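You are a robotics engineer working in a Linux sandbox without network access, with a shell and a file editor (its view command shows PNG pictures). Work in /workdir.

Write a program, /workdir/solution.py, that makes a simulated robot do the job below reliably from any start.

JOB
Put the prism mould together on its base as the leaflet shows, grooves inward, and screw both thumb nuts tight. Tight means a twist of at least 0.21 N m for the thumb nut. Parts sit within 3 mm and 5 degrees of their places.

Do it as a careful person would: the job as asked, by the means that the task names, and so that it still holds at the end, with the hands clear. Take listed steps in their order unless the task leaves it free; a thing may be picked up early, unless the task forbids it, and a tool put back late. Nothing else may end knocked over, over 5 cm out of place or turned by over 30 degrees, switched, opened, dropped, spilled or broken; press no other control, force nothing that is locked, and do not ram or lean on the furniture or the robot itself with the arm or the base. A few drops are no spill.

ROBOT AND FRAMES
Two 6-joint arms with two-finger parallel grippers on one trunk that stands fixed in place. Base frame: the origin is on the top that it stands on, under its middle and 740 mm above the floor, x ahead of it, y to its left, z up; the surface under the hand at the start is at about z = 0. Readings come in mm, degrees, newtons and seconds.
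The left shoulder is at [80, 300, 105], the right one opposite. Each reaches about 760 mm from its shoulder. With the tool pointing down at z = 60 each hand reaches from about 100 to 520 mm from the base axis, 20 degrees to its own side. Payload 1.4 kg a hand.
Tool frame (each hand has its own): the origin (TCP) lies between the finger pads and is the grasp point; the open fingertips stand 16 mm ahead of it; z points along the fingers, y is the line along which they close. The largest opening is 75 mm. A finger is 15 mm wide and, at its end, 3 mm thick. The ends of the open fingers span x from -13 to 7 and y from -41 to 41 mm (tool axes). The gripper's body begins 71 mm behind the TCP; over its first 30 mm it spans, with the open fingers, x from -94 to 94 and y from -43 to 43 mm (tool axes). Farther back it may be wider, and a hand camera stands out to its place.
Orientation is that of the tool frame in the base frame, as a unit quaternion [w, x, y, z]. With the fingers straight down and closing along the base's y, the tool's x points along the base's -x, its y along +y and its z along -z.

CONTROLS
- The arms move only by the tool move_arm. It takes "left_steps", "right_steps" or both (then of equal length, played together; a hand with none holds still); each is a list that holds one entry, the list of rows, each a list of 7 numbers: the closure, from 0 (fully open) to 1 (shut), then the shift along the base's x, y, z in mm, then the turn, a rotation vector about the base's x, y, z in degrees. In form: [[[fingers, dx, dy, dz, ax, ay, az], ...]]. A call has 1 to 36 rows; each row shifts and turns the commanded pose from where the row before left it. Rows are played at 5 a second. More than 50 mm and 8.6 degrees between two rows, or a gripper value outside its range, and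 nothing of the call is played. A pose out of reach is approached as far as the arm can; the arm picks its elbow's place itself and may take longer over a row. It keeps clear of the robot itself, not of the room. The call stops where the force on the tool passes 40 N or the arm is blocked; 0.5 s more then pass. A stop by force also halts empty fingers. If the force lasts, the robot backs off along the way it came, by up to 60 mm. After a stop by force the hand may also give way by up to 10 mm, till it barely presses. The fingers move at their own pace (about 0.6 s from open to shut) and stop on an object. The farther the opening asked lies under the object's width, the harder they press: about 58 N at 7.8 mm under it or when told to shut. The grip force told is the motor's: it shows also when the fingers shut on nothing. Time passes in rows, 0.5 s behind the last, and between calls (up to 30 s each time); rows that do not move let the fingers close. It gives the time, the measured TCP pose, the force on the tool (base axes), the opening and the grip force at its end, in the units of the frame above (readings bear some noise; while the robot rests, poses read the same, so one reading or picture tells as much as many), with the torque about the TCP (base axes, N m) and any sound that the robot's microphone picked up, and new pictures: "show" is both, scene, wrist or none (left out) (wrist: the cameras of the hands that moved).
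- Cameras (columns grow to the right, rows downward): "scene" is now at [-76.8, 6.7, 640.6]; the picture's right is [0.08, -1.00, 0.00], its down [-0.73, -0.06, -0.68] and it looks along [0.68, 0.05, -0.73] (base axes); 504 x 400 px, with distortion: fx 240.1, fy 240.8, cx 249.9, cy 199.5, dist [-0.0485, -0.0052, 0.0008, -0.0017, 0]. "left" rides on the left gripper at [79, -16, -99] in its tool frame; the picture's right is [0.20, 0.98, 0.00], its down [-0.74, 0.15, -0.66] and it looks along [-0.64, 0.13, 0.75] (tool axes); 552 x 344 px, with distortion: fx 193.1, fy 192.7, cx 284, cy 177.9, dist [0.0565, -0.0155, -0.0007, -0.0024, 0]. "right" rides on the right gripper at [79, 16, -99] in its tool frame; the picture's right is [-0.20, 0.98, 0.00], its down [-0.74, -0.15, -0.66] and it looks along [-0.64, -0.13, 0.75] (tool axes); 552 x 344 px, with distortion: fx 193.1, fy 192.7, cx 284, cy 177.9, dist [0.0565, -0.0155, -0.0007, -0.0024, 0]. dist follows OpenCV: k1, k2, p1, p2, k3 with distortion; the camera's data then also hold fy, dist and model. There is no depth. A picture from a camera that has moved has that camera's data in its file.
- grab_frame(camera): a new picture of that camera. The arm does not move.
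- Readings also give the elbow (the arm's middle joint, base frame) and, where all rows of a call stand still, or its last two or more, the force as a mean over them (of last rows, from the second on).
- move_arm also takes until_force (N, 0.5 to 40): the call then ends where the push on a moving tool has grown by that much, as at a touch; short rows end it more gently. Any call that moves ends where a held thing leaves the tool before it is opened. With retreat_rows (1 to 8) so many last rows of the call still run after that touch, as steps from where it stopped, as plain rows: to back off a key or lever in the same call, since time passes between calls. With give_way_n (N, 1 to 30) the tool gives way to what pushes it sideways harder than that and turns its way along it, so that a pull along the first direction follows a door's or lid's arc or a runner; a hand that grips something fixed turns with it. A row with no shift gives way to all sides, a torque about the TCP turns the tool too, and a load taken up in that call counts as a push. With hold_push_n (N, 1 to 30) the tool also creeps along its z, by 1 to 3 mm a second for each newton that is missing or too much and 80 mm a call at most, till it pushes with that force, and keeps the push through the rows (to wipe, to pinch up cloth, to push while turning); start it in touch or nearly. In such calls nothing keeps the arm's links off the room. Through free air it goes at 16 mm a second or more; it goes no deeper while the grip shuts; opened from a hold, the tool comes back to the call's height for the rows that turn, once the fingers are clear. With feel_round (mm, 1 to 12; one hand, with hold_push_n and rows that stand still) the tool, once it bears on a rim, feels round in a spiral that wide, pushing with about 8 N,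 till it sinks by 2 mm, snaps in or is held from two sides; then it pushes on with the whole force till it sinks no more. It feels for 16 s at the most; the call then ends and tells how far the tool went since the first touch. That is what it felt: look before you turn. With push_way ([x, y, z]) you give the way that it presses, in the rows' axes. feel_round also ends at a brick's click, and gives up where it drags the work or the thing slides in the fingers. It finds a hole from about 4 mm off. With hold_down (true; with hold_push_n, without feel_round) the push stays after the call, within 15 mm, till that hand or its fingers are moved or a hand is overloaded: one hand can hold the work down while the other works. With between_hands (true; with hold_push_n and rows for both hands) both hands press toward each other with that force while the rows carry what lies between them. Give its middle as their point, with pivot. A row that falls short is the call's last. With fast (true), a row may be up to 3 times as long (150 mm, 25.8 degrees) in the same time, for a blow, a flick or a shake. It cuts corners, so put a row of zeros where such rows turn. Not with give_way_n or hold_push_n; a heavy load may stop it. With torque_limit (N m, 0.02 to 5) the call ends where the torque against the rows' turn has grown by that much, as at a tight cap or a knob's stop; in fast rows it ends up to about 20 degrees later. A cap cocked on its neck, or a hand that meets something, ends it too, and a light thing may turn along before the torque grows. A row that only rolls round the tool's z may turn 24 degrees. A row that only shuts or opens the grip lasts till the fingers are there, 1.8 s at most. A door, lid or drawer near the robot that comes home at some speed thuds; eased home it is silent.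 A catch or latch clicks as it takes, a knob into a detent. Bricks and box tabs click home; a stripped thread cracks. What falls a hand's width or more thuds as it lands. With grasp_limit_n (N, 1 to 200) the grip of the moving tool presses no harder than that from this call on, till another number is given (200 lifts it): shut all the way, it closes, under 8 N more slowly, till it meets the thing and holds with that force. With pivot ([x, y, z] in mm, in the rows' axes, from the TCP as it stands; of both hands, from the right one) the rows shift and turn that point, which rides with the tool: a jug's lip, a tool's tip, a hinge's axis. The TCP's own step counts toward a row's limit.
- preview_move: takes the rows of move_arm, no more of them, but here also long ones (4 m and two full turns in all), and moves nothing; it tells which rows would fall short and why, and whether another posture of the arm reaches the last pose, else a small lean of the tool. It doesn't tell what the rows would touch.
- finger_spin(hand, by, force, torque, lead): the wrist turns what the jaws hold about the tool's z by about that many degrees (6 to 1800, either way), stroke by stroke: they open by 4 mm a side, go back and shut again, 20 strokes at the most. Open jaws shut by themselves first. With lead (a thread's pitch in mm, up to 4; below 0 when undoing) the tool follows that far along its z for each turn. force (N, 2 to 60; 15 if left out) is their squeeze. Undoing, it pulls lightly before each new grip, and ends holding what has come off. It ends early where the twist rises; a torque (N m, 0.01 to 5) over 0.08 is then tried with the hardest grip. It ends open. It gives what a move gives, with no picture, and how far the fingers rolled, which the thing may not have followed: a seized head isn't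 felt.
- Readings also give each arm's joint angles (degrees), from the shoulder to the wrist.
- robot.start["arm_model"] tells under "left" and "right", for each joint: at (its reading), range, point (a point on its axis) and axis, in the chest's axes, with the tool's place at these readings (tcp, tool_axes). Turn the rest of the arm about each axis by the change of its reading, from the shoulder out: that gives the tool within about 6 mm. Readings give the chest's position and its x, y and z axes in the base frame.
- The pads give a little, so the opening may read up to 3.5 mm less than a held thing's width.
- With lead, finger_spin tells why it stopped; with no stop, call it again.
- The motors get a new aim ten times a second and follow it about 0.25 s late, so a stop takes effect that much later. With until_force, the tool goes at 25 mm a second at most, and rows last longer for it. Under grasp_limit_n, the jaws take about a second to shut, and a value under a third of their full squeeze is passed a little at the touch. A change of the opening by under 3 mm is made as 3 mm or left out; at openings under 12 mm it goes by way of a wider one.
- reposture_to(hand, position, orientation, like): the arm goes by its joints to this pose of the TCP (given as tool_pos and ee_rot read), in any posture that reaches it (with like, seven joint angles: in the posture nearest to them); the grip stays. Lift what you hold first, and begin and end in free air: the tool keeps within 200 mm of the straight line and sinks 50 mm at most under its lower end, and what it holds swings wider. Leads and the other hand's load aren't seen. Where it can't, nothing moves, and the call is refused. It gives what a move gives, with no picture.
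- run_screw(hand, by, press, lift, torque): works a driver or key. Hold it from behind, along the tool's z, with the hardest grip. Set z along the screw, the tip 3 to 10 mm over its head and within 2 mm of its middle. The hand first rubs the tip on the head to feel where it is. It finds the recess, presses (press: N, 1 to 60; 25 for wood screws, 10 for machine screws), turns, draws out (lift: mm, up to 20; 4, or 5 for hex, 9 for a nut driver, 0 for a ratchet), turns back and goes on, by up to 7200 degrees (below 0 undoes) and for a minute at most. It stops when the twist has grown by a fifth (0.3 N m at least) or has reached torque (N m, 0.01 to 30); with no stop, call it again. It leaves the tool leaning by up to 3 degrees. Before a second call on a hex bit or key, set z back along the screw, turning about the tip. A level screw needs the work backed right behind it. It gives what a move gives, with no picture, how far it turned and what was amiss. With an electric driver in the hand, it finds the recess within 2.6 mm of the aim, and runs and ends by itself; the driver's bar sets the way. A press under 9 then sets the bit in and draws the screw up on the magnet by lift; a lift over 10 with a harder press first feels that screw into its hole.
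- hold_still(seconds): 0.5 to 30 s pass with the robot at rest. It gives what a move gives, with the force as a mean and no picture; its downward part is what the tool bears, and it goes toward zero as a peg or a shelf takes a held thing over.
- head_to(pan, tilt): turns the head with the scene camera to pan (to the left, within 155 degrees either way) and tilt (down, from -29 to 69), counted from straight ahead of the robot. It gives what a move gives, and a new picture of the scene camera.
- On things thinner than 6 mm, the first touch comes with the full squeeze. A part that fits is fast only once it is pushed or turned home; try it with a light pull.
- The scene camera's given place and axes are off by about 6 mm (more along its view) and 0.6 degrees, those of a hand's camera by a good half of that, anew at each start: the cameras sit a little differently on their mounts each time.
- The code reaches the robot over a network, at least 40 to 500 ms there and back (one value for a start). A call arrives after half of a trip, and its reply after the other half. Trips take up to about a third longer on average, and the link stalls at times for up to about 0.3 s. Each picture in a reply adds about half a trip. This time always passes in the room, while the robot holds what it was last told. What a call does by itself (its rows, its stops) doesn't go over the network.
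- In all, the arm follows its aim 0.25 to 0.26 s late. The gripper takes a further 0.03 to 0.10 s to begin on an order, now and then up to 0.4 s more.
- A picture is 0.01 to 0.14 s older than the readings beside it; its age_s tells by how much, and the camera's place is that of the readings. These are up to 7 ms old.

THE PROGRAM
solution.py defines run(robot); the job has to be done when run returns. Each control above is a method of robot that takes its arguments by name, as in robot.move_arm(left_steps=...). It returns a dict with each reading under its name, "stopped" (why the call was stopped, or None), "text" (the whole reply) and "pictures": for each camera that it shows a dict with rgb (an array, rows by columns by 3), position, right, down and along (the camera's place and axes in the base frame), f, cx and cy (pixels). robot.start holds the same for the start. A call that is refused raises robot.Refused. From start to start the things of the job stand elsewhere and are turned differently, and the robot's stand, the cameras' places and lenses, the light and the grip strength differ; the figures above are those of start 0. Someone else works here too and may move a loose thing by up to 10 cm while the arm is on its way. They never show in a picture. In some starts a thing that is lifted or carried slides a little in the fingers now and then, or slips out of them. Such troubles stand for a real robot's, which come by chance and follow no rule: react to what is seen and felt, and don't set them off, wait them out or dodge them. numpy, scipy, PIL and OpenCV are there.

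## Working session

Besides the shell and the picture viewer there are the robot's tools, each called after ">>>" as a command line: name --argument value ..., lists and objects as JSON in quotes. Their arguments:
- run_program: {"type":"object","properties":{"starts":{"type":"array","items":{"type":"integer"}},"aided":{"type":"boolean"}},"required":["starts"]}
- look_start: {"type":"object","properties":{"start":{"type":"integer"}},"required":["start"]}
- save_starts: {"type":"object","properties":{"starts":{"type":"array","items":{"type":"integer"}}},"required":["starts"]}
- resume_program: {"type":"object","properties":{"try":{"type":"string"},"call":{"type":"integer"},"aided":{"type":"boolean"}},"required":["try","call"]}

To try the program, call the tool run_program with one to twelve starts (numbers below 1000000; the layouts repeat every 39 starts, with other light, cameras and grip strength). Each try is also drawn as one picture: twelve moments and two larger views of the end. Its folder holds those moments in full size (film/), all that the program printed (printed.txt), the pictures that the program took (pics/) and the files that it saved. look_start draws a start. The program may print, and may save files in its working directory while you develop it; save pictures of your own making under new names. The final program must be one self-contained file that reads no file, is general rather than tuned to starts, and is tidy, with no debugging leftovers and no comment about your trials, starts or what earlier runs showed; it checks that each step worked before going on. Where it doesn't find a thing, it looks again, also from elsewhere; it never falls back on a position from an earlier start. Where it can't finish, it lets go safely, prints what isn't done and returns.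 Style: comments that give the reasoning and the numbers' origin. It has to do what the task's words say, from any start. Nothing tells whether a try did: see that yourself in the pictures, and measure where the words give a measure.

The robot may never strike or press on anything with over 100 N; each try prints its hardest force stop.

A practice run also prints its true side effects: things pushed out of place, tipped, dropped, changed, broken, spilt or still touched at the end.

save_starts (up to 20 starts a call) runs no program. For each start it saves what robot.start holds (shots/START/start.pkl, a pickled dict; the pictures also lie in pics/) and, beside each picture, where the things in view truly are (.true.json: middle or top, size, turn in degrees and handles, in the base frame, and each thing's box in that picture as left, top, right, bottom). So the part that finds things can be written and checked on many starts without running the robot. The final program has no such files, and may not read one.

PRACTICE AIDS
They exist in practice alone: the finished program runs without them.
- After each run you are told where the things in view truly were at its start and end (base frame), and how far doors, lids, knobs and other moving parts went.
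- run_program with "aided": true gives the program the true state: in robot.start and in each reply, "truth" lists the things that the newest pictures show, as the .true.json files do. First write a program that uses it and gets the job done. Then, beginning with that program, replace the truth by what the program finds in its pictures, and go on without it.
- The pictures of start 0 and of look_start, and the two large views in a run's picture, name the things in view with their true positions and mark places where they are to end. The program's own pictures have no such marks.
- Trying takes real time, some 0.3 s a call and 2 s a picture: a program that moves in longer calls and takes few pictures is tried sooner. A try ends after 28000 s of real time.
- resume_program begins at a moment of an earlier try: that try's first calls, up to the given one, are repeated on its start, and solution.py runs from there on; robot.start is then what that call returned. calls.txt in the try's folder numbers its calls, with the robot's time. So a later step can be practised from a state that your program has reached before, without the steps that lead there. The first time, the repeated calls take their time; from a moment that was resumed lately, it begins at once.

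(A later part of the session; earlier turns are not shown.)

>>> run_program --starts '[0]' --aided true

```text
start 0: the program ran to its end; ended at 217 s after 124 calls; force stops 0; side effects: mould wall is still touched; picture: runs/008_start0/film.png
truly, at the start (base frame, mm): prism mould base middle [336.0, 44.0, 51.0], turned -91.0 degrees; mould wall middle [290.0, 326.0, 24.0], turned -90.0 degrees; mould wall middle [340.0, 334.0, 24.0], turned -90.0 degrees; mould wall middle [390.0, 326.0, 24.0], turned -90.0 degrees; mould wall middle [440.0, 334.0, 24.0], turned -90.0 degrees; grooved end plate middle [240.0, 330.0, 24.0], turned 0.0 degrees; grooved end plate middle [238.0, -280.0, 24.0], turned 0.0 degrees; filling hopper middle [398.0, -280.0, 18.0], turned -90.0 degrees; spacer collar middle [283.0, -180.0, 16.0], turned -90.0 degrees; spacer collar middle [283.0, -245.0, 16.0], turned -90.0 degrees; thumb nut middle [283.0, -315.0, 12.0], turned -90.0 degrees; thumb nut middle [283.0, -380.0, 12.0], turned -90.0 degrees; wall tray middle [345.0, 330.0, 6.0], turned -90.0 degrees; hopper tray middle [345.0, -280.0, 6.0], turned -90.0 degrees; prism mould leaflet middle [606.0, 36.0, 133.0], turned -90.0 degrees
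truly, at the end (base frame, mm): prism mould base middle [336.0, 44.0, 51.0], turned -91.0 degrees; mould wall middle [411.0, 5.0, 92.0], turned -99.0 degrees; mould wall middle [340.0, 334.0, 24.0], turned -90.0 degrees; mould wall middle [390.0, 326.0, 24.0], turned -90.0 degrees; grooved end plate middle [338.0, 130.0, 30.0], turned 89.0 degrees; grooved end plate middle [317.0, -41.0, 35.0], turned -91.0 degrees; filling hopper middle [398.0, -280.0, 18.0], turned -90.0 degrees; spacer collar middle [283.0, -180.0, 16.0], turned -90.0 degrees; spacer collar middle [283.0, -245.0, 16.0], turned -90.0 degrees; thumb nut middle [283.0, -315.0, 12.0], turned -90.0 degrees; thumb nut middle [283.0, -380.0, 12.0], turned -90.0 degrees; prism mould leaflet middle [606.0, 36.0, 133.0], turned -90.0 degrees; hopper tray middle [345.0, -280.0, 6.0], turned -90.0 degrees; chest of test sheets this monday drawer middle [375.0, -766.0, 24.0], slid to 0.0 (shut 0.0, open 260.0); wall tray middle [345.0, 330.0, 6.0], turned -90.0 degrees; delivery note middle [440.0, -765.0, 122.0], its own corners [[327.0, -704.0, 122.0], [345.0, -851.0, 122.0], [553.0, -826.0, 122.0], [535.0, -679.0, 122.0]], 100% lying open
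truly, parts that move: chest of test sheets this monday drawer slides from 0 (shut) to 260 (open) mm: 0 at the start, 0 to 0 on the way, 0 at the end
-0.1  0. ] | b171:0.86 p177:0.84 P98:0.74
  align 3 6.9 [ 0.15  0.77 16.91  0.63  0.04  0.52] 1.66
    [38 c95 t162 r] [ 0.2 -0.2 -0.2 -0.   0.  -0.1] | b172:0.87 p159:0.83 P98:0.76
  align 4 4.2 [ 1.18  0.47 14.16 -0.03 -0.46 -0.07] 1.32
    [39 c97 t164 r] [-0.  -0.  -0.1  0.   0.  -0. ] | b171:0.86 p166:0.83 P98:0.77
  align 5 5.1 [-0.82  0.35 15.1   0.02  0.22  0.24] 1.13
    [40 c99 t166 r] [-0.1  0.   0.2  0.1 -0.   0.1] | b171:0.87 p160:0.83 P99:0.76
  align 6 4.0 [ 2.31  1.16 13.98  0.2  -0.37 -0.04] 2.62
    [41 c101 t168 r] [ 0.1 -0.2 -0.3 -0.1 -0.  -0. ] | b171:0.86 p164:0.82 P100:0.75
  align 7 3.7 [-2.39  1.1  13.69 -0.06  0.29 -0.19] 2.78
    [42 c103 t170 r] [-0.1  0.2 -0.1  0.  -0.   0. ] | b171:0.87 p159:0.85 P100:0.75
  align 8 3.1 [ 2.55  0.33 13.15  0.14 -0.58  0.36] 2.75
  entered -4.6754915963635355 [ 0.94 -0.49  5.32 -0.08 -0.08 -0.05] [1.7, -0.2, -0.3]
  down [-4.88  0.89  2.81  0.54  1.22  0.13] [4.1, 0.8, 4.8]
    [43 c110 t180 r] [-0.5 -0.1  0.8  0.1  0.2  0. ] | b162:0.82 p219:0.84 p115:0.76
  placed [-1.41 -0.21  1.87  0.25  0.32  0.35] 0.7570369758825878
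choose left wall 0 0.781336909816496 0.5532638929888228
    [44 c113 t193 l] [ 1.3  0.7  1.7 -0.8  0.1  0.1] | w136:0.82 w134:0.72 w165:0.74 w186:0.66 F102:0.89
    [45 c115 t196 l] [-0.3  0.1  1.7 -0.3  0.  -0.1] | w165:0.79 w159:0.74 w190:0.76 w199:0.65
  grasp miss [ 0.27 -0.54 -0.07 -0.14  0.45  0.11]
    [46 c118 t200 l] [-0.5 -0.   1.3 -0.2  0.  -0. ] | w153:0.73 w150:0.70 w222:0.62 w172:0.73
  closed 9.9 58.0
    [47 c121 t203 l] [0.1 0.3 0.5 0.  0.  0. ] | W94:0.76 w193:0.70 w198:0.71 w183:0.65
  held [-0.97  0.23  1.22 -0.83 -0.52  0.04] [0.7, -0.1, -8.1]
    [48 c124 t217 l] [-1.   0.3  1.7  0.  -0.5 -0.3] | b320:0.36 p78:0.83 p201:0.50 W93:0.87
  align 0 27.1 [  0.36 -42.61  67.07   2.41  10.1  171.29] 208.84
Traceback (most recent call last):
  File "/workdir/devrun.py", line 47, in go
    job=JOB[0]=Job(r); (body or Job.assemble)(job)
                       ~~~~~~~~~~~~~~~~~~~~~~^^^^^
  File "/workdir/main.py", line 1016, in assemble
    self.fit(self.left, wall, lambda: self.wall_seat(x))
    ~~~~~~~~^^^^^^^^^^^^^^^^^^^^^^^^^^^^^^^^^^^^^^^^^^^^
  File "/workdir/main.py", line 998, in fit
    self.insert(arm, part, lambda: seat() @ upright(yaw=seat_yaw))
    ~~~~~~~~~~~^^^^^^^^^^^^^^^^^^^^^^^^^^^^^^^^^^^^^^^^^^^^^^^^^^^
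  File "/workdir/main.py", line 962, in insert
    raise Trouble('lost sight')
main.Trouble: lost sight
real s 293.6004412174225 cpu 17.705787011
```

```bash
cd /workdir && cat runs/008_start0/printed.txt | cut -c1-200 | head -100; cat > sh.py <<'E'
import sys,cv2,numpy as np
d=sys.argv[1]; ims=[cv2.imread(f'{d}/looks/{int(i):03d}.jpg') for i in sys.argv[2:]]
ims=[cv2.resize(i,(1104,688)) for i in ims]
while len(ims)%2: ims.append(np.zeros_like(ims[0]))
im=np.vstack([np.hstack(ims[i:i+2]) for i in range(0,len(ims),2)]); cv2.imwrite('v/a.png',im)
E
python sh.py runs/008_start0 3 9 38 48
```

```text
    [0 c5 t17 l] [ 7.7 -1.7 -3.8  5.3  1.1  0.7] | b389:0.85 w147:0.76 w132:0.84 w98:0.84 w61:0.66 p99:0.89 h57:0.42 F102:0.87
choose left plate 0 0.8309565480798848 0.242057059449388
    [1 c7 t25 l] [ 2.8 -1.9 -2.  -0.3  0.3 -0.1] | b63:0.82 w184:0.65 w184:0.58 w218:0.74 w106:0.79 p131:0.90 F102:0.83
    [2 c9 t29 l] [-0.8  0.6 -0.2 -0.  -0.3  0.1] | b52:0.76 w157:0.61 w217:0.69 w209:0.77 w98:0.64 p136:0.86
  grasp miss [ 0.5  -0.34  0.34  0.15  0.09 -0.68]
    [3 c12 t32 l] [-0.1  0.4 -0.4  0.  -0.1  0. ] | b27:0.84 w163:0.51 w204:0.62 w109:0.73 w71:0.63 p212:0.80
  closed 11.7 58.2
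    [4 c15 t37 l] [-0.4  0.2  0.4 -0.   0.2 -0. ] | b62:0.77 w181:0.65 w200:0.64 w108:0.82 w70:0.71 P118:0.86
  held [ 0.39  0.02 -1.15  0.24  0.27  0.08] [0.8, 0.1, -8.3]
    [5 c17 t46 l] [ 0.   0.3 -0.8  0.1 -0.   0.1] | b260:0.86 P116:0.84
  align 0 22.6 [ 25.3  -15.12  32.62   0.31  -1.82  -0.33] 29.74
    [6 c19 t49 l] [ 0.2 -0.3 -0.4 -0.2 -0.1 -0. ] | b240:0.86 P117:0.83
  align 1 8.5 [ 2.53  1.67 18.46  0.89  0.45  0.2 ] 3.25
    [7 c21 t51 l] [-0.3  0.4  0.1 -0.1  0.  -0.2] | b242:0.86 P116:0.86
  align 2 8.7 [-0.4   0.84 18.68 -0.21 -0.12 -0.14] 1.14
    [8 c23 t53 l] [ 0.4  0.3 -0.2  0.1 -0.1  0. ] | b242:0.86 P116:0.86
  align 3 7.9 [ 0.54  0.38 17.89  0.08 -0.63  0.09] 0.76
    [9 c25 t55 l] [ 0.2  0.3 -0.   0.  -0.  -0.1] | b244:0.87 P116:0.87
  align 4 7.0 [ 0.69 -0.08 16.96 -0.41 -0.48 -0.37] 0.99
    [10 c27 t58 l] [-0.4 -0.3 -0.4  0.   0.1 -0.1] | b241:0.86 P116:0.86
  align 5 4.9 [ 1.01  0.88 14.88  0.09 -0.39 -0.07] 1.43
    [11 c29 t60 l] [ 0.1  0.2 -0.   0.   0.   0. ] | b245:0.86 P116:0.86
  align 6 4.9 [ 1.12 -1.88 14.92 -0.34 -0.27 -0.09] 2.32
    [12 c31 t62 l] [-0.  -0.3  0.1 -0.1 -0.  -0.1] | b240:0.86 P117:0.86
  align 7 3.7 [ 2.65  1.33 13.75 -0.06 -0.19  0.36] 3.32
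    [13 c33 t64 l] [ 0.   0.2 -0.3 -0.   0.1  0. ] | b243:0.86 P116:0.86
  align 8 2.7 [-1.6  -0.6  12.74 -0.2   0.52  0.15] 1.82
  entered -3.878534637262357 [-0.83  0.04  6.12  0.08  0.04  0.  ] [3.6, 1.1, 0.9]
    [14 c37 t69 l] [-0.1 -0.  -0.1 -0.  -0.  -0. ] | b243:0.86 P116:0.82
  align 0 17.7 [ 0.12 -0.71 27.73 -0.1  -0.07 -0.03] 0.77
    [15 c39 t71 l] [ 0.5  0.  -0.1  0.  -0.1  0. ] | b243:0.86 P116:0.84
  align 1 17.1 [ 1.44  1.86 27.13  0.56 -0.56 -0.3 ] 2.79
    [16 c41 t73 l] [ 0.1 -0.   0.1 -0.  -0.  -0. ] | b244:0.87 P116:0.84
  align 2 9.9 [ 0.14 -0.28 19.85 -0.03  0.08 -0.03] 0.36
    [17 c43 t75 l] [ 0.1  0.  -0.   0.  -0.   0. ] | b241:0.87 P116:0.86
  align 3 4.8 [ 0.02  1.17 14.76  0.33 -0.1   0.11] 1.36
    [18 c45 t77 l] [-0.1  0.2 -0.1  0.   0.  -0.1] | b244:0.86 P116:0.86
  align 4 3.6 [-0.87 -0.58 13.64 -0.28  0.23 -0.09] 1.14
    [19 c47 t79 l] [-0.1  0.3  0.1  0.1  0.1  0. ] | b242:0.87 P116:0.86
  align 5 3.3 [ 0.06  0.62 13.33  0.2  -0.04  0.22] 0.98
    [20 c49 t81 l] [-0.1 -0.2  0.1 -0.1  0.   0.1] | b245:0.87 P116:0.87
  align 6 4.9 [-1.04 -1.8  14.89 -0.35  0.15 -0.34] 2.61
    [21 c51 t83 l] [ 0.2 -0.4 -0.2 -0.  -0.1 -0.1] | b240:0.88 P117:0.86
  align 7 4.5 [ 0.55  1.   14.5   0.33 -0.29  0.15] 1.38
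    [22 c53 t85 l] [-0.1  0.1 -0.   0.   0.  -0. ] | b245:0.87 P116:0.86
  align 8 4.0 [-0.53 -0.93 13.99 -0.33  0.1  -0.33] 1.59
  entered -6.604891405799849 [ 0.82  0.1   3.4  -0.34  0.04 -0.32] [0.6, 0.8, -4.8]
  down [ 0.46 -0.55  0.05  0.07 -0.02 -0.37] [4.2, -1.4, 3.8]
    [23 c60 t94 l] [ 0.2 -0.  -0.2 -0.  -0.   0. ] | b251:0.86 p121:0.84
  placed [ 0.06 -0.15  0.2   0.08 -0.1  -0.12] 0.8440727623945773
    [24 c63 t108 r] [ 0.6  1.  -4.6 -0.9  0.2 -0.4] | b351:0.83 w14:0.39 w39:0.67 w59:0.58 p240:0.88 p81:0.74 h375:0.80 c47:0.88 c52:0.89 n55:0.78 n33:0.76 F102:0.87
choose right plate 12 0.6303025881038086 0.3802569172185885
    [25 c65 t117 r] [-0.5  3.2  0.6  0.5 -0.9 -0.1] | b61:0.85 p128:0.77 h586:0.89 c40:0.87 c50:0.87 n73:0.70 F102:0.87
    [26 c67 t121 r] [-0.5 -0.8  0.5 -0.  -0.  -0. ] | b16:0.84 p139:0.78 h590:0.89 c53:0.88 n78:0.69
  grasp miss [ 0.45 -0.09  0.11  0.14 -0.23 -0.13]
    [27 c70 t124 r] [ 0.  -0.6  0.4  0.1 -0.1 -0.2] | b10:0.84 p149:0.68 h538:0.86 c50:0.90 n84:0.69
  closed 11.7 57.8
    [28 c73 t129 r] [-0.2 -0.2  0.2 -0.   0.  -0.1] | b44:0.74 P75:0.76 h548:0.89 c59:0.88 n80:0.68
  held [-0.07 -0.16  0.45  0.12 -0.13  0.25] [0.2, -0.3, -8.8]
    [29 c76 t139 r] [ 0.6 -0.5  0.6 -0.  -0.1 -0.2] | b179:0.85 p171:0.82 P77:0.74
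  align 0 18.8 [21.41 12.11 28.75 -1.06 -1.89 -0.03] 24.66
    [30 c78 t143 r] [-0.2 -0.3  1.   0.3  0.1  0.1] | b176:0.86 p122:0.82 P91:0.76
  align 1 5.9 [ 5.92 -5.55 15.89 -1.66 -0.47  0.08] 8.21
    [31 c80 t145 r] [-0.4  0.5 -0.2  0.1  0.   0.1] | b172:0.86 p153:0.83 P88:0.76
  align 2 6.8 [ 1.44 -1.59 16.84 -0.33  0.38 -0.34] 2.6
    [32 c82 t147 r] [-0.1 -0.4 -0.1 -0.   0.   0.1] | b171:0.86 p159:0.83 P93:0.76
  align 3 4.4 [-0.5  -0.88 14.38 -0.13  0.28  0.49] 1.78
    [33 c84 t149 r] [ 0.4 -0.1 -0.6 -0.1 -0.1 -0.1] | b172:0.86 p159:0.83 P94:0.73
  align 4 4.2 [ 0.28 -0.02 14.17  0.01 -0.09 -0.09] 0.34
  entered -3.8282364181682844 [-1.91  0.79  6.17  0.4   0.19  0.46] [1.4, 0.6, -4.2]
    [34 c87 t154 r] [-0.3 -0.2  0.2 -0.1  0.1 -0. ] | b163:0.86 p184:0.82 P97:0.74
  align 0 20.9 [ 1.8  -1.03 30.91  0.24 -0.74 -0.32] 2.39
    [35 c89 t156 r] [-0.1  0.2  0.   0.   0.   0. ] | b159:0.86 p201:0.84 P97:0.73
  align 1 22.2 [ 1.59  1.99 32.16  0.81 -0.97  0.21] 2.83
    [36 c91 t158 r] [ 0.6 -0.6 -0.  -0.  -0.1 -0.1] | b170:0.86 p170:0.84 P97:0.75
  align 2 10.5 [ 1.97 -0.25 20.49 -0.2  -0.77 -0.4 ] 2.18
    [37 c93 t160 r] [ 0.1  0.1  0.1  0.  -0.1  0. ] | b171:0.86 p177:0.84 P98:0.74
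  align 3 6.9 [ 0.15  0.77 16.91  0.63  0.04  0.52] 1.66
    [38 c95 t162 r] [ 0.2 -0.2 -0.2 -0.   0.  -0.1] | b172:0.87 p159:0.83 P98:0.76
  align 4 4.2 [ 1.18  0.47 14.16 -0.03 -0.46 -0.07] 1.32
    [39 c97 t164 r] [-0.  -0.  -0.1  0.   0.  -0. ] | b171:0.86 p166:0.83 P98:0.77
  align 5 5.1 [-0.82  0.35 15.1   0.02  0.22  0.24] 1.13
    [40 c99 t166 r] [-0.1  0.   0.2  0.1 -0.   0.1] | b171:0.87 p160:0.83 P99:0.76
  align 6 4.0 [ 2.31  1.16 13.98  0.2  -0.37 -0.04] 2.62
    [41 c101 t168 r] [ 0.1 -0.2 -0.3 -0.1 -0.  -0. ] | b171:0.86 p164:0.82 P100:0.75
  align 7 3.7 [-2.39  1.1  13.69 -0.06  0.29 -0.19] 2.78
    [42 c103 t170 r] [-0.1  0.2 -0.1  0.  -0.   0. ] | b171:0.87 p159:0.85 P100:0.75
  align 8 3.1 [ 2.55  0.33 13.15  0.14 -0.58  0.36] 2.75
  entered -4.6754915963635355 [ 0.94 -0.49  5.32 -0.08 -0.08 -0.05] [1.7, -0.2, -0.3]
  down [-4.88  0.89  2.81  0.54  1.22  0.13] [4.1, 0.8, 4.8]
    [43 c110 t180 r] [-0.5 -0.1  0.8  0.1  0.2  0. ] | b162:0.82 p219:0.84 p115:0.76
  placed [-1.41 -0.21  1.87  0.25  0.32  0.35] 0.7570369758825878
choose left wall 0 0.781336909816496 0.5532638929888228
    [44 c113 t193 l] [ 1.3  0.7  1.7 -0.8  0.1  0.1] | w136:0.82 w134:0.72 w165:0.74 w186:0.66 F102:0.89
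    [45 c115 t196 l] [-0.3  0.1  1.7 -0.3  0.  -0.1] | w165:0.79 w159:0.74 w190:0.76 w199:0.65
  grasp miss [ 0.27 -0.54 -0.07 -0.14  0.45  0.11]
    [46 c118 t200 l] [-0.5 -0.   1.3 -0.2  0.  -0. ] | w153:0.73 w150:0.70 w222:0.62 w172:0.73
  closed 9.9 58.0
    [47 c121 t203 l] [0.1 0.3 0.5 0.  0.  0. ] | W94:0.76 w193:0.70 w198:0.71 w183:0.65
  held [-0.97  0.23  1.22 -0.83 -0.52  0.04] [0.7, -0.1, -8.1]
```

View /workdir/v/a.png

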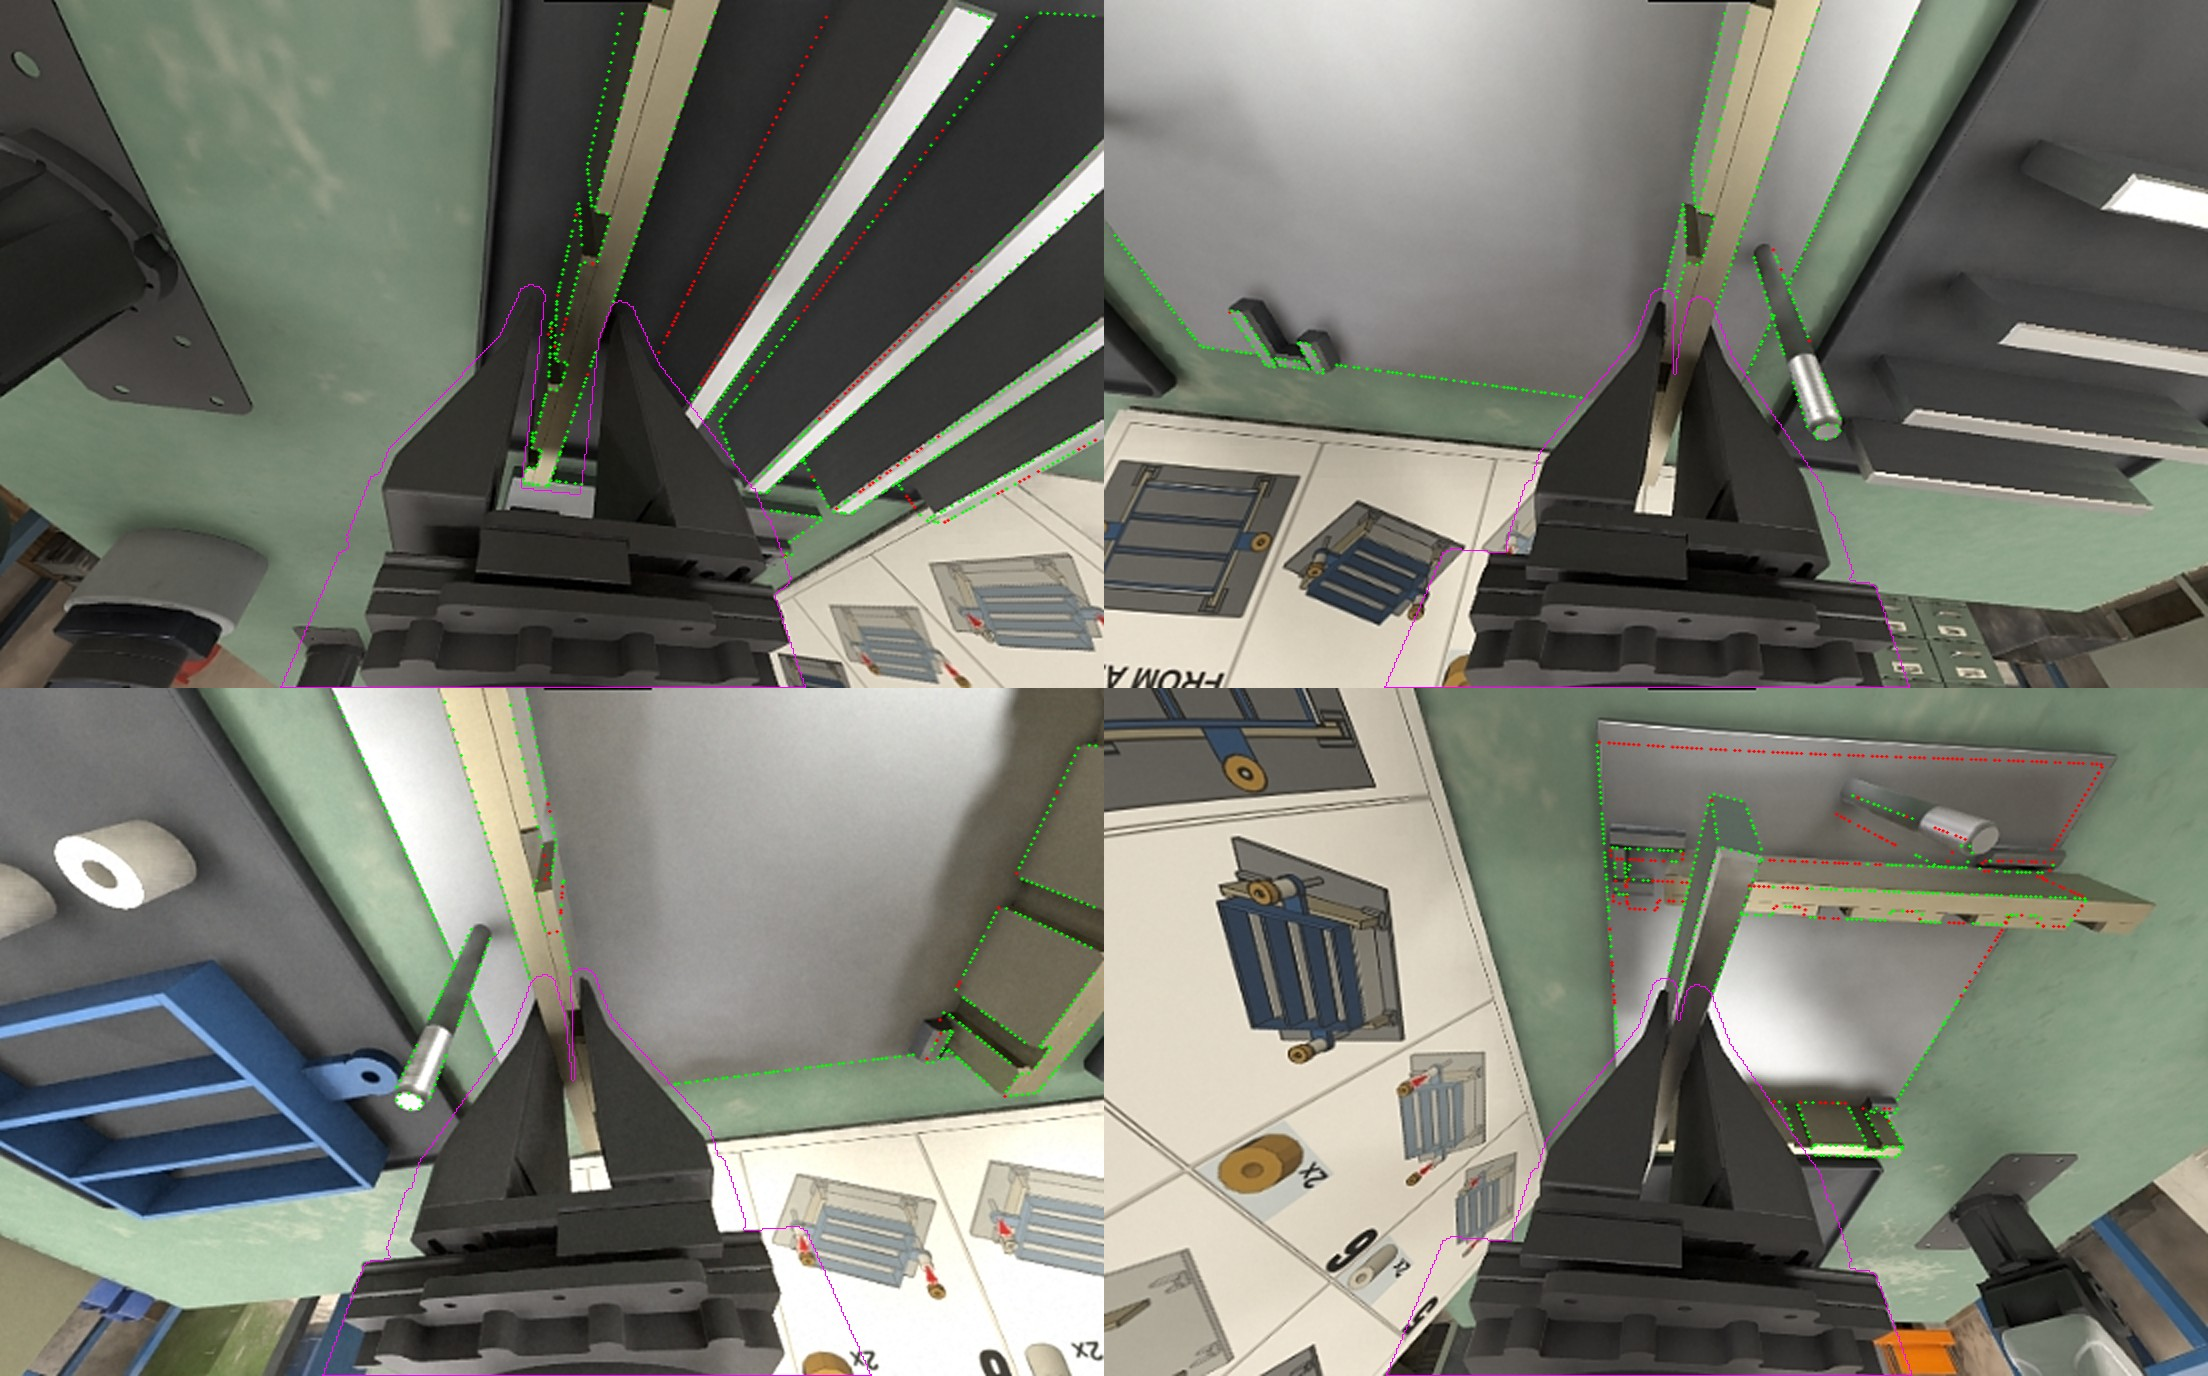

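```bash
cd /workdir && ls -la && cat build.sh && cat src/a_geometry.py src/b_shapes.py
```

```text
total 160
drwxr-xr-x 10 agent agent  4096 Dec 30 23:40 .
drwxr-xr-x 22 root  root   4096 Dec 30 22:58 ..
drwxr-xr-x  2 agent agent  4096 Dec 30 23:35 __pycache__
-rw-r--r--  1 agent agent    41 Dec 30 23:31 build.sh
-rw-r--r--  1 agent agent  1714 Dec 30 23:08 dev.py
-rw-r--r--  1 agent agent  2713 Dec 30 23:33 devrun.py
-rw-r--r--  1 agent agent  1314 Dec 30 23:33 dv.py
-rw-r--r--  1 agent agent  9051 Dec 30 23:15 ef.py
-rw-r--r--  1 agent agent  1773 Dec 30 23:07 kin.py
-rw-r--r--  1 agent agent 50531 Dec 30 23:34 main.py
-rw-r--r--  1 agent agent  4845 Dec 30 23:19 mods.py
drwxr-xr-x  2 agent agent  4096 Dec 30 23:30 old
-rw-r--r--  1 agent agent   665 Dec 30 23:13 ov.py
drwxr-xr-x  2 agent agent  4096 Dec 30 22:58 pics
drwxr-xr-x  8 agent agent  4096 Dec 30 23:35 runs
-rw-r--r--  1 agent agent   302 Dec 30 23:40 sh.py
drwxr-xr-x 41 agent agent  4096 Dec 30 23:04 shots
-rw-r--r--  1 agent agent    89 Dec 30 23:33 solution.py
drwxr-xr-x  2 agent agent  4096 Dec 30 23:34 src
drwxr-xr-x  3 agent agent  4096 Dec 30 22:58 start0
-rw-r--r--  1 agent agent  1383 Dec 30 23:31 t1.py
-rw-r--r--  1 agent agent   522 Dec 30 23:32 t2.py
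-rw-r--r--  1 agent agent  1104 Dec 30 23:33 t3.py
-rw-r--r--  1 agent agent   340 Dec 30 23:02 tl.py
drwxr-xr-x  2 agent agent  4096 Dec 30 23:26 v
cat /workdir/src/*.py > /workdir/main.py
"""Assembles the prism mould: end plates, walls, hopper, collars, thumb nuts (the leaflet's order).

The parts fit with about 1.5 mm of lead-in, while the arms' readings are off by several
millimetres and degrees. So one Kalman filter holds the errors of both arms and cameras and the
pose of every part, and each picture corrects it by matching the parts' edges. All moves are
planned in that corrected frame. Units are mm and degrees throughout.
"""
import itertools

import cv2
import numpy as np
from scipy.spatial import ConvexHull
from scipy.spatial.transform import Rotation

RAD = np.pi / 180
inv = np.linalg.inv
norm = np.linalg.norm


class Trouble(Exception):
    """A step has not worked; the message says what was seen or felt."""


# ---------------------------------------------------------------------------- rigid motions

def turn(vector):
    """Rotation matrix (or a stack of them) of a rotation vector in degrees."""
    return Rotation.from_rotvec(np.array(vector, float), degrees=True).as_matrix()


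def turn_vector(matrix):
    return Rotation.from_matrix(matrix).as_rotvec(degrees=True)


def pose(position=(0, 0, 0), rotation=np.eye(3)):
    T = np.eye(4)
    T[:3, :3], T[:3, 3] = rotation, position
    return T


def upright(x=0.0, y=0.0, z=0.0, yaw=0.0):
    return pose((x, y, z), turn((0, 0, yaw)))


def yaw_of(T):
    return np.arctan2(T[1, 0], T[0, 0]) / RAD


def carry(T, points):
    return np.asarray(points) @ T[:3, :3].T + T[:3, 3]


def nudge(T, step):
    """T shifted by step[:3] and turned about its own origin by step[3:], in its parent's axes."""
    return pose(T[:3, 3] + step[:3], turn(step[3:]) @ T[:3, :3])


def step_between(A, B):
    """The step for which nudge(A, step) is B."""
    return np.r_[B[:3, 3] - A[:3, 3], turn_vector(B[:3, :3] @ A[:3, :3].T)]


def lifted(T, height):
    return upright(z=height) @ T


def twist_map(origin, axes=np.eye(3)):
    """Maps a small step about `origin`, in `axes`, to the same motion about the world's origin."""
    return np.block([[axes, np.cross(origin, axes.T).T * RAD], [np.zeros((3, 3)), axes]])


def corners(xs, ys, zs):
    return np.array(list(itertools.product(xs, ys, zs)), float)


FINGERS_DOWN = pose(rotation=np.diag([-1.0, 1.0, -1.0]))


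# ---------------------------------------------------------------------------- the parts' shapes
# Sizes were measured by fitting these edges to hand-camera pictures. Each part's origin is the
# middle of its underside.

BASE_TOP = 8.0          # thickness of the base plate
FENCE_TOP = 18.0        # top of the holders that take the end plates
WALL_HEIGHT = 40.0      # of walls and end plates alike
STUD_Y, STUD_TOP = 118.0, 102.0
PLATE_Y = 86.0          # middle of the holders' slots
GROOVES = (-75.0, -25.0, 25.0, 75.0)
HOPPER_HEIGHT, EAR_HEIGHT = 28.0, 8.0
COLLAR_HEIGHT, NUT_HEIGHT = 24.0, 16.0
TRAY_FLOOR = 4.0

# How a picture changes across an edge, going into the part: (brighter, greener, bluer).
ANY, BRIGHTER, DARKER = (0, 0, 0), (1, 0, 0), (-1, 0, 0)
LESS_GREEN, BLUER = (0, -1, 0), (0, 0, 1)
UP, NONE = (0, 0, 1), (0, 0, 0)


class Shape:
    """A part as points along its visible edges, and as boxes that hide what lies behind them."""
    SPACING = 2.0

    def __init__(self):
        self._rows, self.boxes = [], []

    def line(self, a, b, change=ANY, inward=NONE, face=NONE, radius=0.0):
        """An edge seen only from the side of `face`; with a radius, a cylinder's outline."""
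        a, b = np.array(a, float), np.array(b, float)
        n = max(1, int(round(norm(b - a) / self.SPACING)))
        edge = self._rows[-1][-1] + 1 if self._rows else 0
        for u in (np.arange(n) + 0.5) / n:
            self._rows.append([*(a + u * (b - a)), *((b - a) / n), *inward, *face, *change, radius, edge])

    def rim(self, points, z, change, skip=()):
        """The edges of a level face that lies to the left of the closed chain `points`."""
        points = np.c_[points, np.full(len(points), z)]
        for i, (a, b) in enumerate(zip(points, np.roll(points, -1, 0))):
            if i not in skip:
                self.line(a, b, change, np.cross(UP, b - a) / norm(b - a), UP)

    def rectangle(self, xs, ys, z, change, hole=False, skip=()):
        (x0, x1), (y0, y1) = sorted(xs), sorted(ys)
        self.rim([(x0, y0), (x1, y0), (x1, y1), (x0, y1)][::-1 if hole else 1], z, change, skip)

    def circle(self, y, z, radius, change, hole=False, sides=12, skip=()):
        angles = np.arange(sides) * 2 * np.pi / sides * (-1 if hole else 1)
        radius *= 2 / (1 + np.cos(np.pi / sides))       # the chords straddle the circle
        self.rim(np.c_[radius * np.cos(angles), y + radius * np.sin(angles)], z, change, skip)

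    def foot(self, x, y, z=0.0):
        """The lower edges of a block with half sizes x and y."""
        for s in (1, -1):
            self.line((-x, s * y, z), (x, s * y, z), face=(0, s, 0))
            self.line((s * x, -y, z), (s * x, y, z), face=(s, 0, 0))

    def cylinder(self, y, z0, z1, radius):
        for r in (radius, -radius):
            self.line((0, y, z0), (0, y, z1), radius=r)

    def solid(self, xs, ys, zs):
        self.boxes.append(np.sort(np.array([xs, ys, zs], float).T, 0))

    def finish(self):
        rows = np.array(self._rows)
        self.point, self.along, self.inward, self.face, self.change = np.split(rows[:, :15], 5, 1)
        self.radius, self.edge = rows[:, 15], rows[:, 16].astype(int)
        self.boxes = np.array(self.boxes).reshape(-1, 2, 3)
        return self


def base_shape():
    s = Shape()
    s.rectangle((-107.3, 107.3), (-134.8, 134.8), BASE_TOP, LESS_GREEN)
    s.solid((-107.5, 107.5), (-135, 135), (0, BASE_TOP))
    for v in (1, -1):
        s.cylinder(v * STUD_Y, 10, 72, 4.0)
        s.cylinder(v * STUD_Y, 82, 99, 3.85)
        s.circle(v * STUD_Y, 100.7, 3.0, ANY, sides=8)
        s.solid((-2.8, 2.8), (v * STUD_Y - 2.8, v * STUD_Y + 2.8), (BASE_TOP, 100.5))
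        for u in (1, -1):       # a holder: inner fence, outer fence, end stop
            s.rectangle((u * 83.6, u * 103.2), (v * 73.55, v * 78.15), FENCE_TOP, BRIGHTER)
            s.rectangle((u * 70.1, u * 103.2), (v * 94.0, v * 98.5), FENCE_TOP, BRIGHTER)
            s.rectangle((u * 96.9, u * 101.6), (v * 79.5, v * 93), FENCE_TOP, BRIGHTER, skip=(0, 2))
            for x, ys in ((84, (73, 79)), (70.5, (93, 99.5)), (96, (79, 93))):
                s.solid((u * x, u * 103.5), (v * ys[0], v * ys[1]), (BASE_TOP, FENCE_TOP))
    return s.finish()


def plate_shape():
    """The grooves are on the -y side, 11 wide and 4 deep, and flare out at the top."""
    s = Shape()
    top = [(94.8, 6), (-94.8, 6), (-94.8, -6)]
    for x in GROOVES:
        top += [(x - 6.8, -6), (x - 6.8, -1.75), (x + 6.8, -1.75), (x + 6.8, -6)]
    s.rim(top + [(94.8, -6)], WALL_HEIGHT, BRIGHTER)
    s.solid((-95, 95), (-2, 6), (0, WALL_HEIGHT))
    s.line((-95, 6, 0), (95, 6, 0), face=(0, 1, 0))
    lands = np.r_[-95, np.add.outer(GROOVES, (-5.4, 5.4)).ravel(), 95].reshape(-1, 2)
    for x0, x1 in lands:
        s.solid((x0, x1), (-6, 0), (0, WALL_HEIGHT - 2.5))
        s.line((x0, -6, 0), (x1, -6, 0), face=(0, -1, 0))
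        for x in (x0, x1):
            s.line((x, -6, 2), (x, -6, 36), face=(0, -1, 0))
    for x in (-95, 95):
        s.line((x, 6, 2), (x, 6, 38), face=(0, 1, 0))
    return s.finish()


def wall_shape():
    s = Shape()
    s.rectangle((-82.9, 82.9), (-4.85, 4.85), WALL_HEIGHT, BRIGHTER)
    s.foot(83.5, 5)
    for x, y, _ in corners((-83.5, 83.5), (-5, 5), [0]):
        s.line((x, y, 2), (x, y, 38))
    s.solid((-83.5, 83.5), (-5, 5), (0, WALL_HEIGHT))
    return s.finish()


def hopper_shape():
    """A frame of 5 mm walls with two dividers along y, and an ear for each stud."""
    s = Shape()
    s.rectangle((-75, 75), (-85, 85), HOPPER_HEIGHT, BLUER)
    for xs in ((-70, -27.5), (-22.5, 22.5), (27.5, 70)):
        s.rectangle(xs, (-80, 80), HOPPER_HEIGHT, BLUER, hole=True)
    for v in (1, -1):
        s.solid((v * 70, v * 75), (-85, 85), (0, HOPPER_HEIGHT))
        s.solid((v * 22.5, v * 27.5), (-85, 85), (0, HOPPER_HEIGHT))
        s.solid((-75, 75), (v * 80, v * 85), (0, HOPPER_HEIGHT))
        s.solid((-13, 13), (v * 85, v * 130), (0, EAR_HEIGHT))
        s.circle(v * STUD_Y, EAR_HEIGHT, 4.65, BLUER, hole=True, sides=10)
        s.circle(v * STUD_Y, EAR_HEIGHT, 14, BLUER, skip=range(7, 11) if v > 0 else range(1, 5))
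        s.line((v * 75, -85, 0), (v * 75, 85, 0), BLUER, (0, 0, 1), (v, 0, 0))
        for u in (1, -1):
            s.line((u * 13, v * 86, EAR_HEIGHT), (u * 13, v * 110, EAR_HEIGHT), BLUER, (-u, 0, 0), UP)
            s.line((u * 13, v * 85, 0), (u * 75, v * 85, 0), BLUER, (0, 0, 1), (0, v, 0))
    return s.finish()


def ring_shape(radius, bore, height):
    s = Shape()
    s.circle(0, height, radius, BRIGHTER, sides=16)
    s.circle(0, height, bore, BRIGHTER, hole=True, sides=10)
    s.cylinder(0, 1, height - 1, radius)
    for a in np.arange(16) * 22.5:
        out, side = turn((0, 0, a)).T[:2]
        s.line(radius * (0.99 * out - 0.2 * side), radius * (0.99 * out + 0.2 * side), face=out)
    for a in (25 * RAD, 45 * RAD, 65 * RAD):
        x, y = radius * np.cos(a), radius * np.sin(a)
        s.solid((-x, x), (-y, y), (0, height))
    return s.finish()


SHAPES = {'base': base_shape(), 'plate': plate_shape(), 'wall': wall_shape(), 'hopper': hopper_shape(),
          'collar': ring_shape(11.0, 4.4, COLLAR_HEIGHT), 'nut': ring_shape(13.8, 4.0, NUT_HEIGHT)}

# A finger is a wedge. In tool axes, with y counted outward from its pad: the chain of its outer
# front edge from the tip back, and the edge of the pad that lies away from the camera.
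FINGER_FRONT = np.array([(6.35, 3.03, 13.42), (6.63, 7.5, -12.37), (6.8, 24.98, -54.55), (6.35, 25.22, -61.87)])
FINGER_BACK = np.array([(-8.18, -0.34, 11.34), (-56.4, 2.63, -42.4)])
FINGER_TIP = np.array([8.17, -0.31, 14.53])
FULL_OPENING = 75.0


def finger_shape(camera_side):
    """The outline of the fully open fingers; it shows the filter where the camera sits."""
    s = Shape()
    for v in (1, -1):
        tip, *front, back0, back1 = (np.vstack([FINGER_TIP, FINGER_FRONT, FINGER_BACK])
                                     + (0, FULL_OPENING / 2, 0)) * (1, v, 1)
        for a, b in list(zip(front, front[1:]))[:3 if v == camera_side else 2]:
            s.line(a + 0.1 * (b - a), a + 0.87 * (b - a), DARKER, (0, -v, 0))
        s.line(back0 + 0.05 * (back1 - back0), back0 + 0.7 * (back1 - back0), DARKER, (0, v, 0))
        s.line(tip, front[0], DARKER, (0, 0, -1))
    return s.finish()


def gripper_pieces(opening):
    """Convex pieces that enclose the fingers, their carriages and the gripper's body."""
    w = opening / 2
    pieces = [corners((-94, -6), (-45, 45), (-70, -95)), corners((-70, 7), (-w - 26, w + 26), (-61, -72))]
    for v in (1, -1):
        tip, knee, shoulder, root = (corners((7, back), (v * w, v * (w + thick)), [z]) for back, thick, z in
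                                     ((-8, 3, 16), (-29, 7.5, -12), (-66, 25, -54), (-70, 25, -62)))
        pieces += [np.vstack([tip, knee]), np.vstack([knee, shoulder, root])]
    return pieces
```

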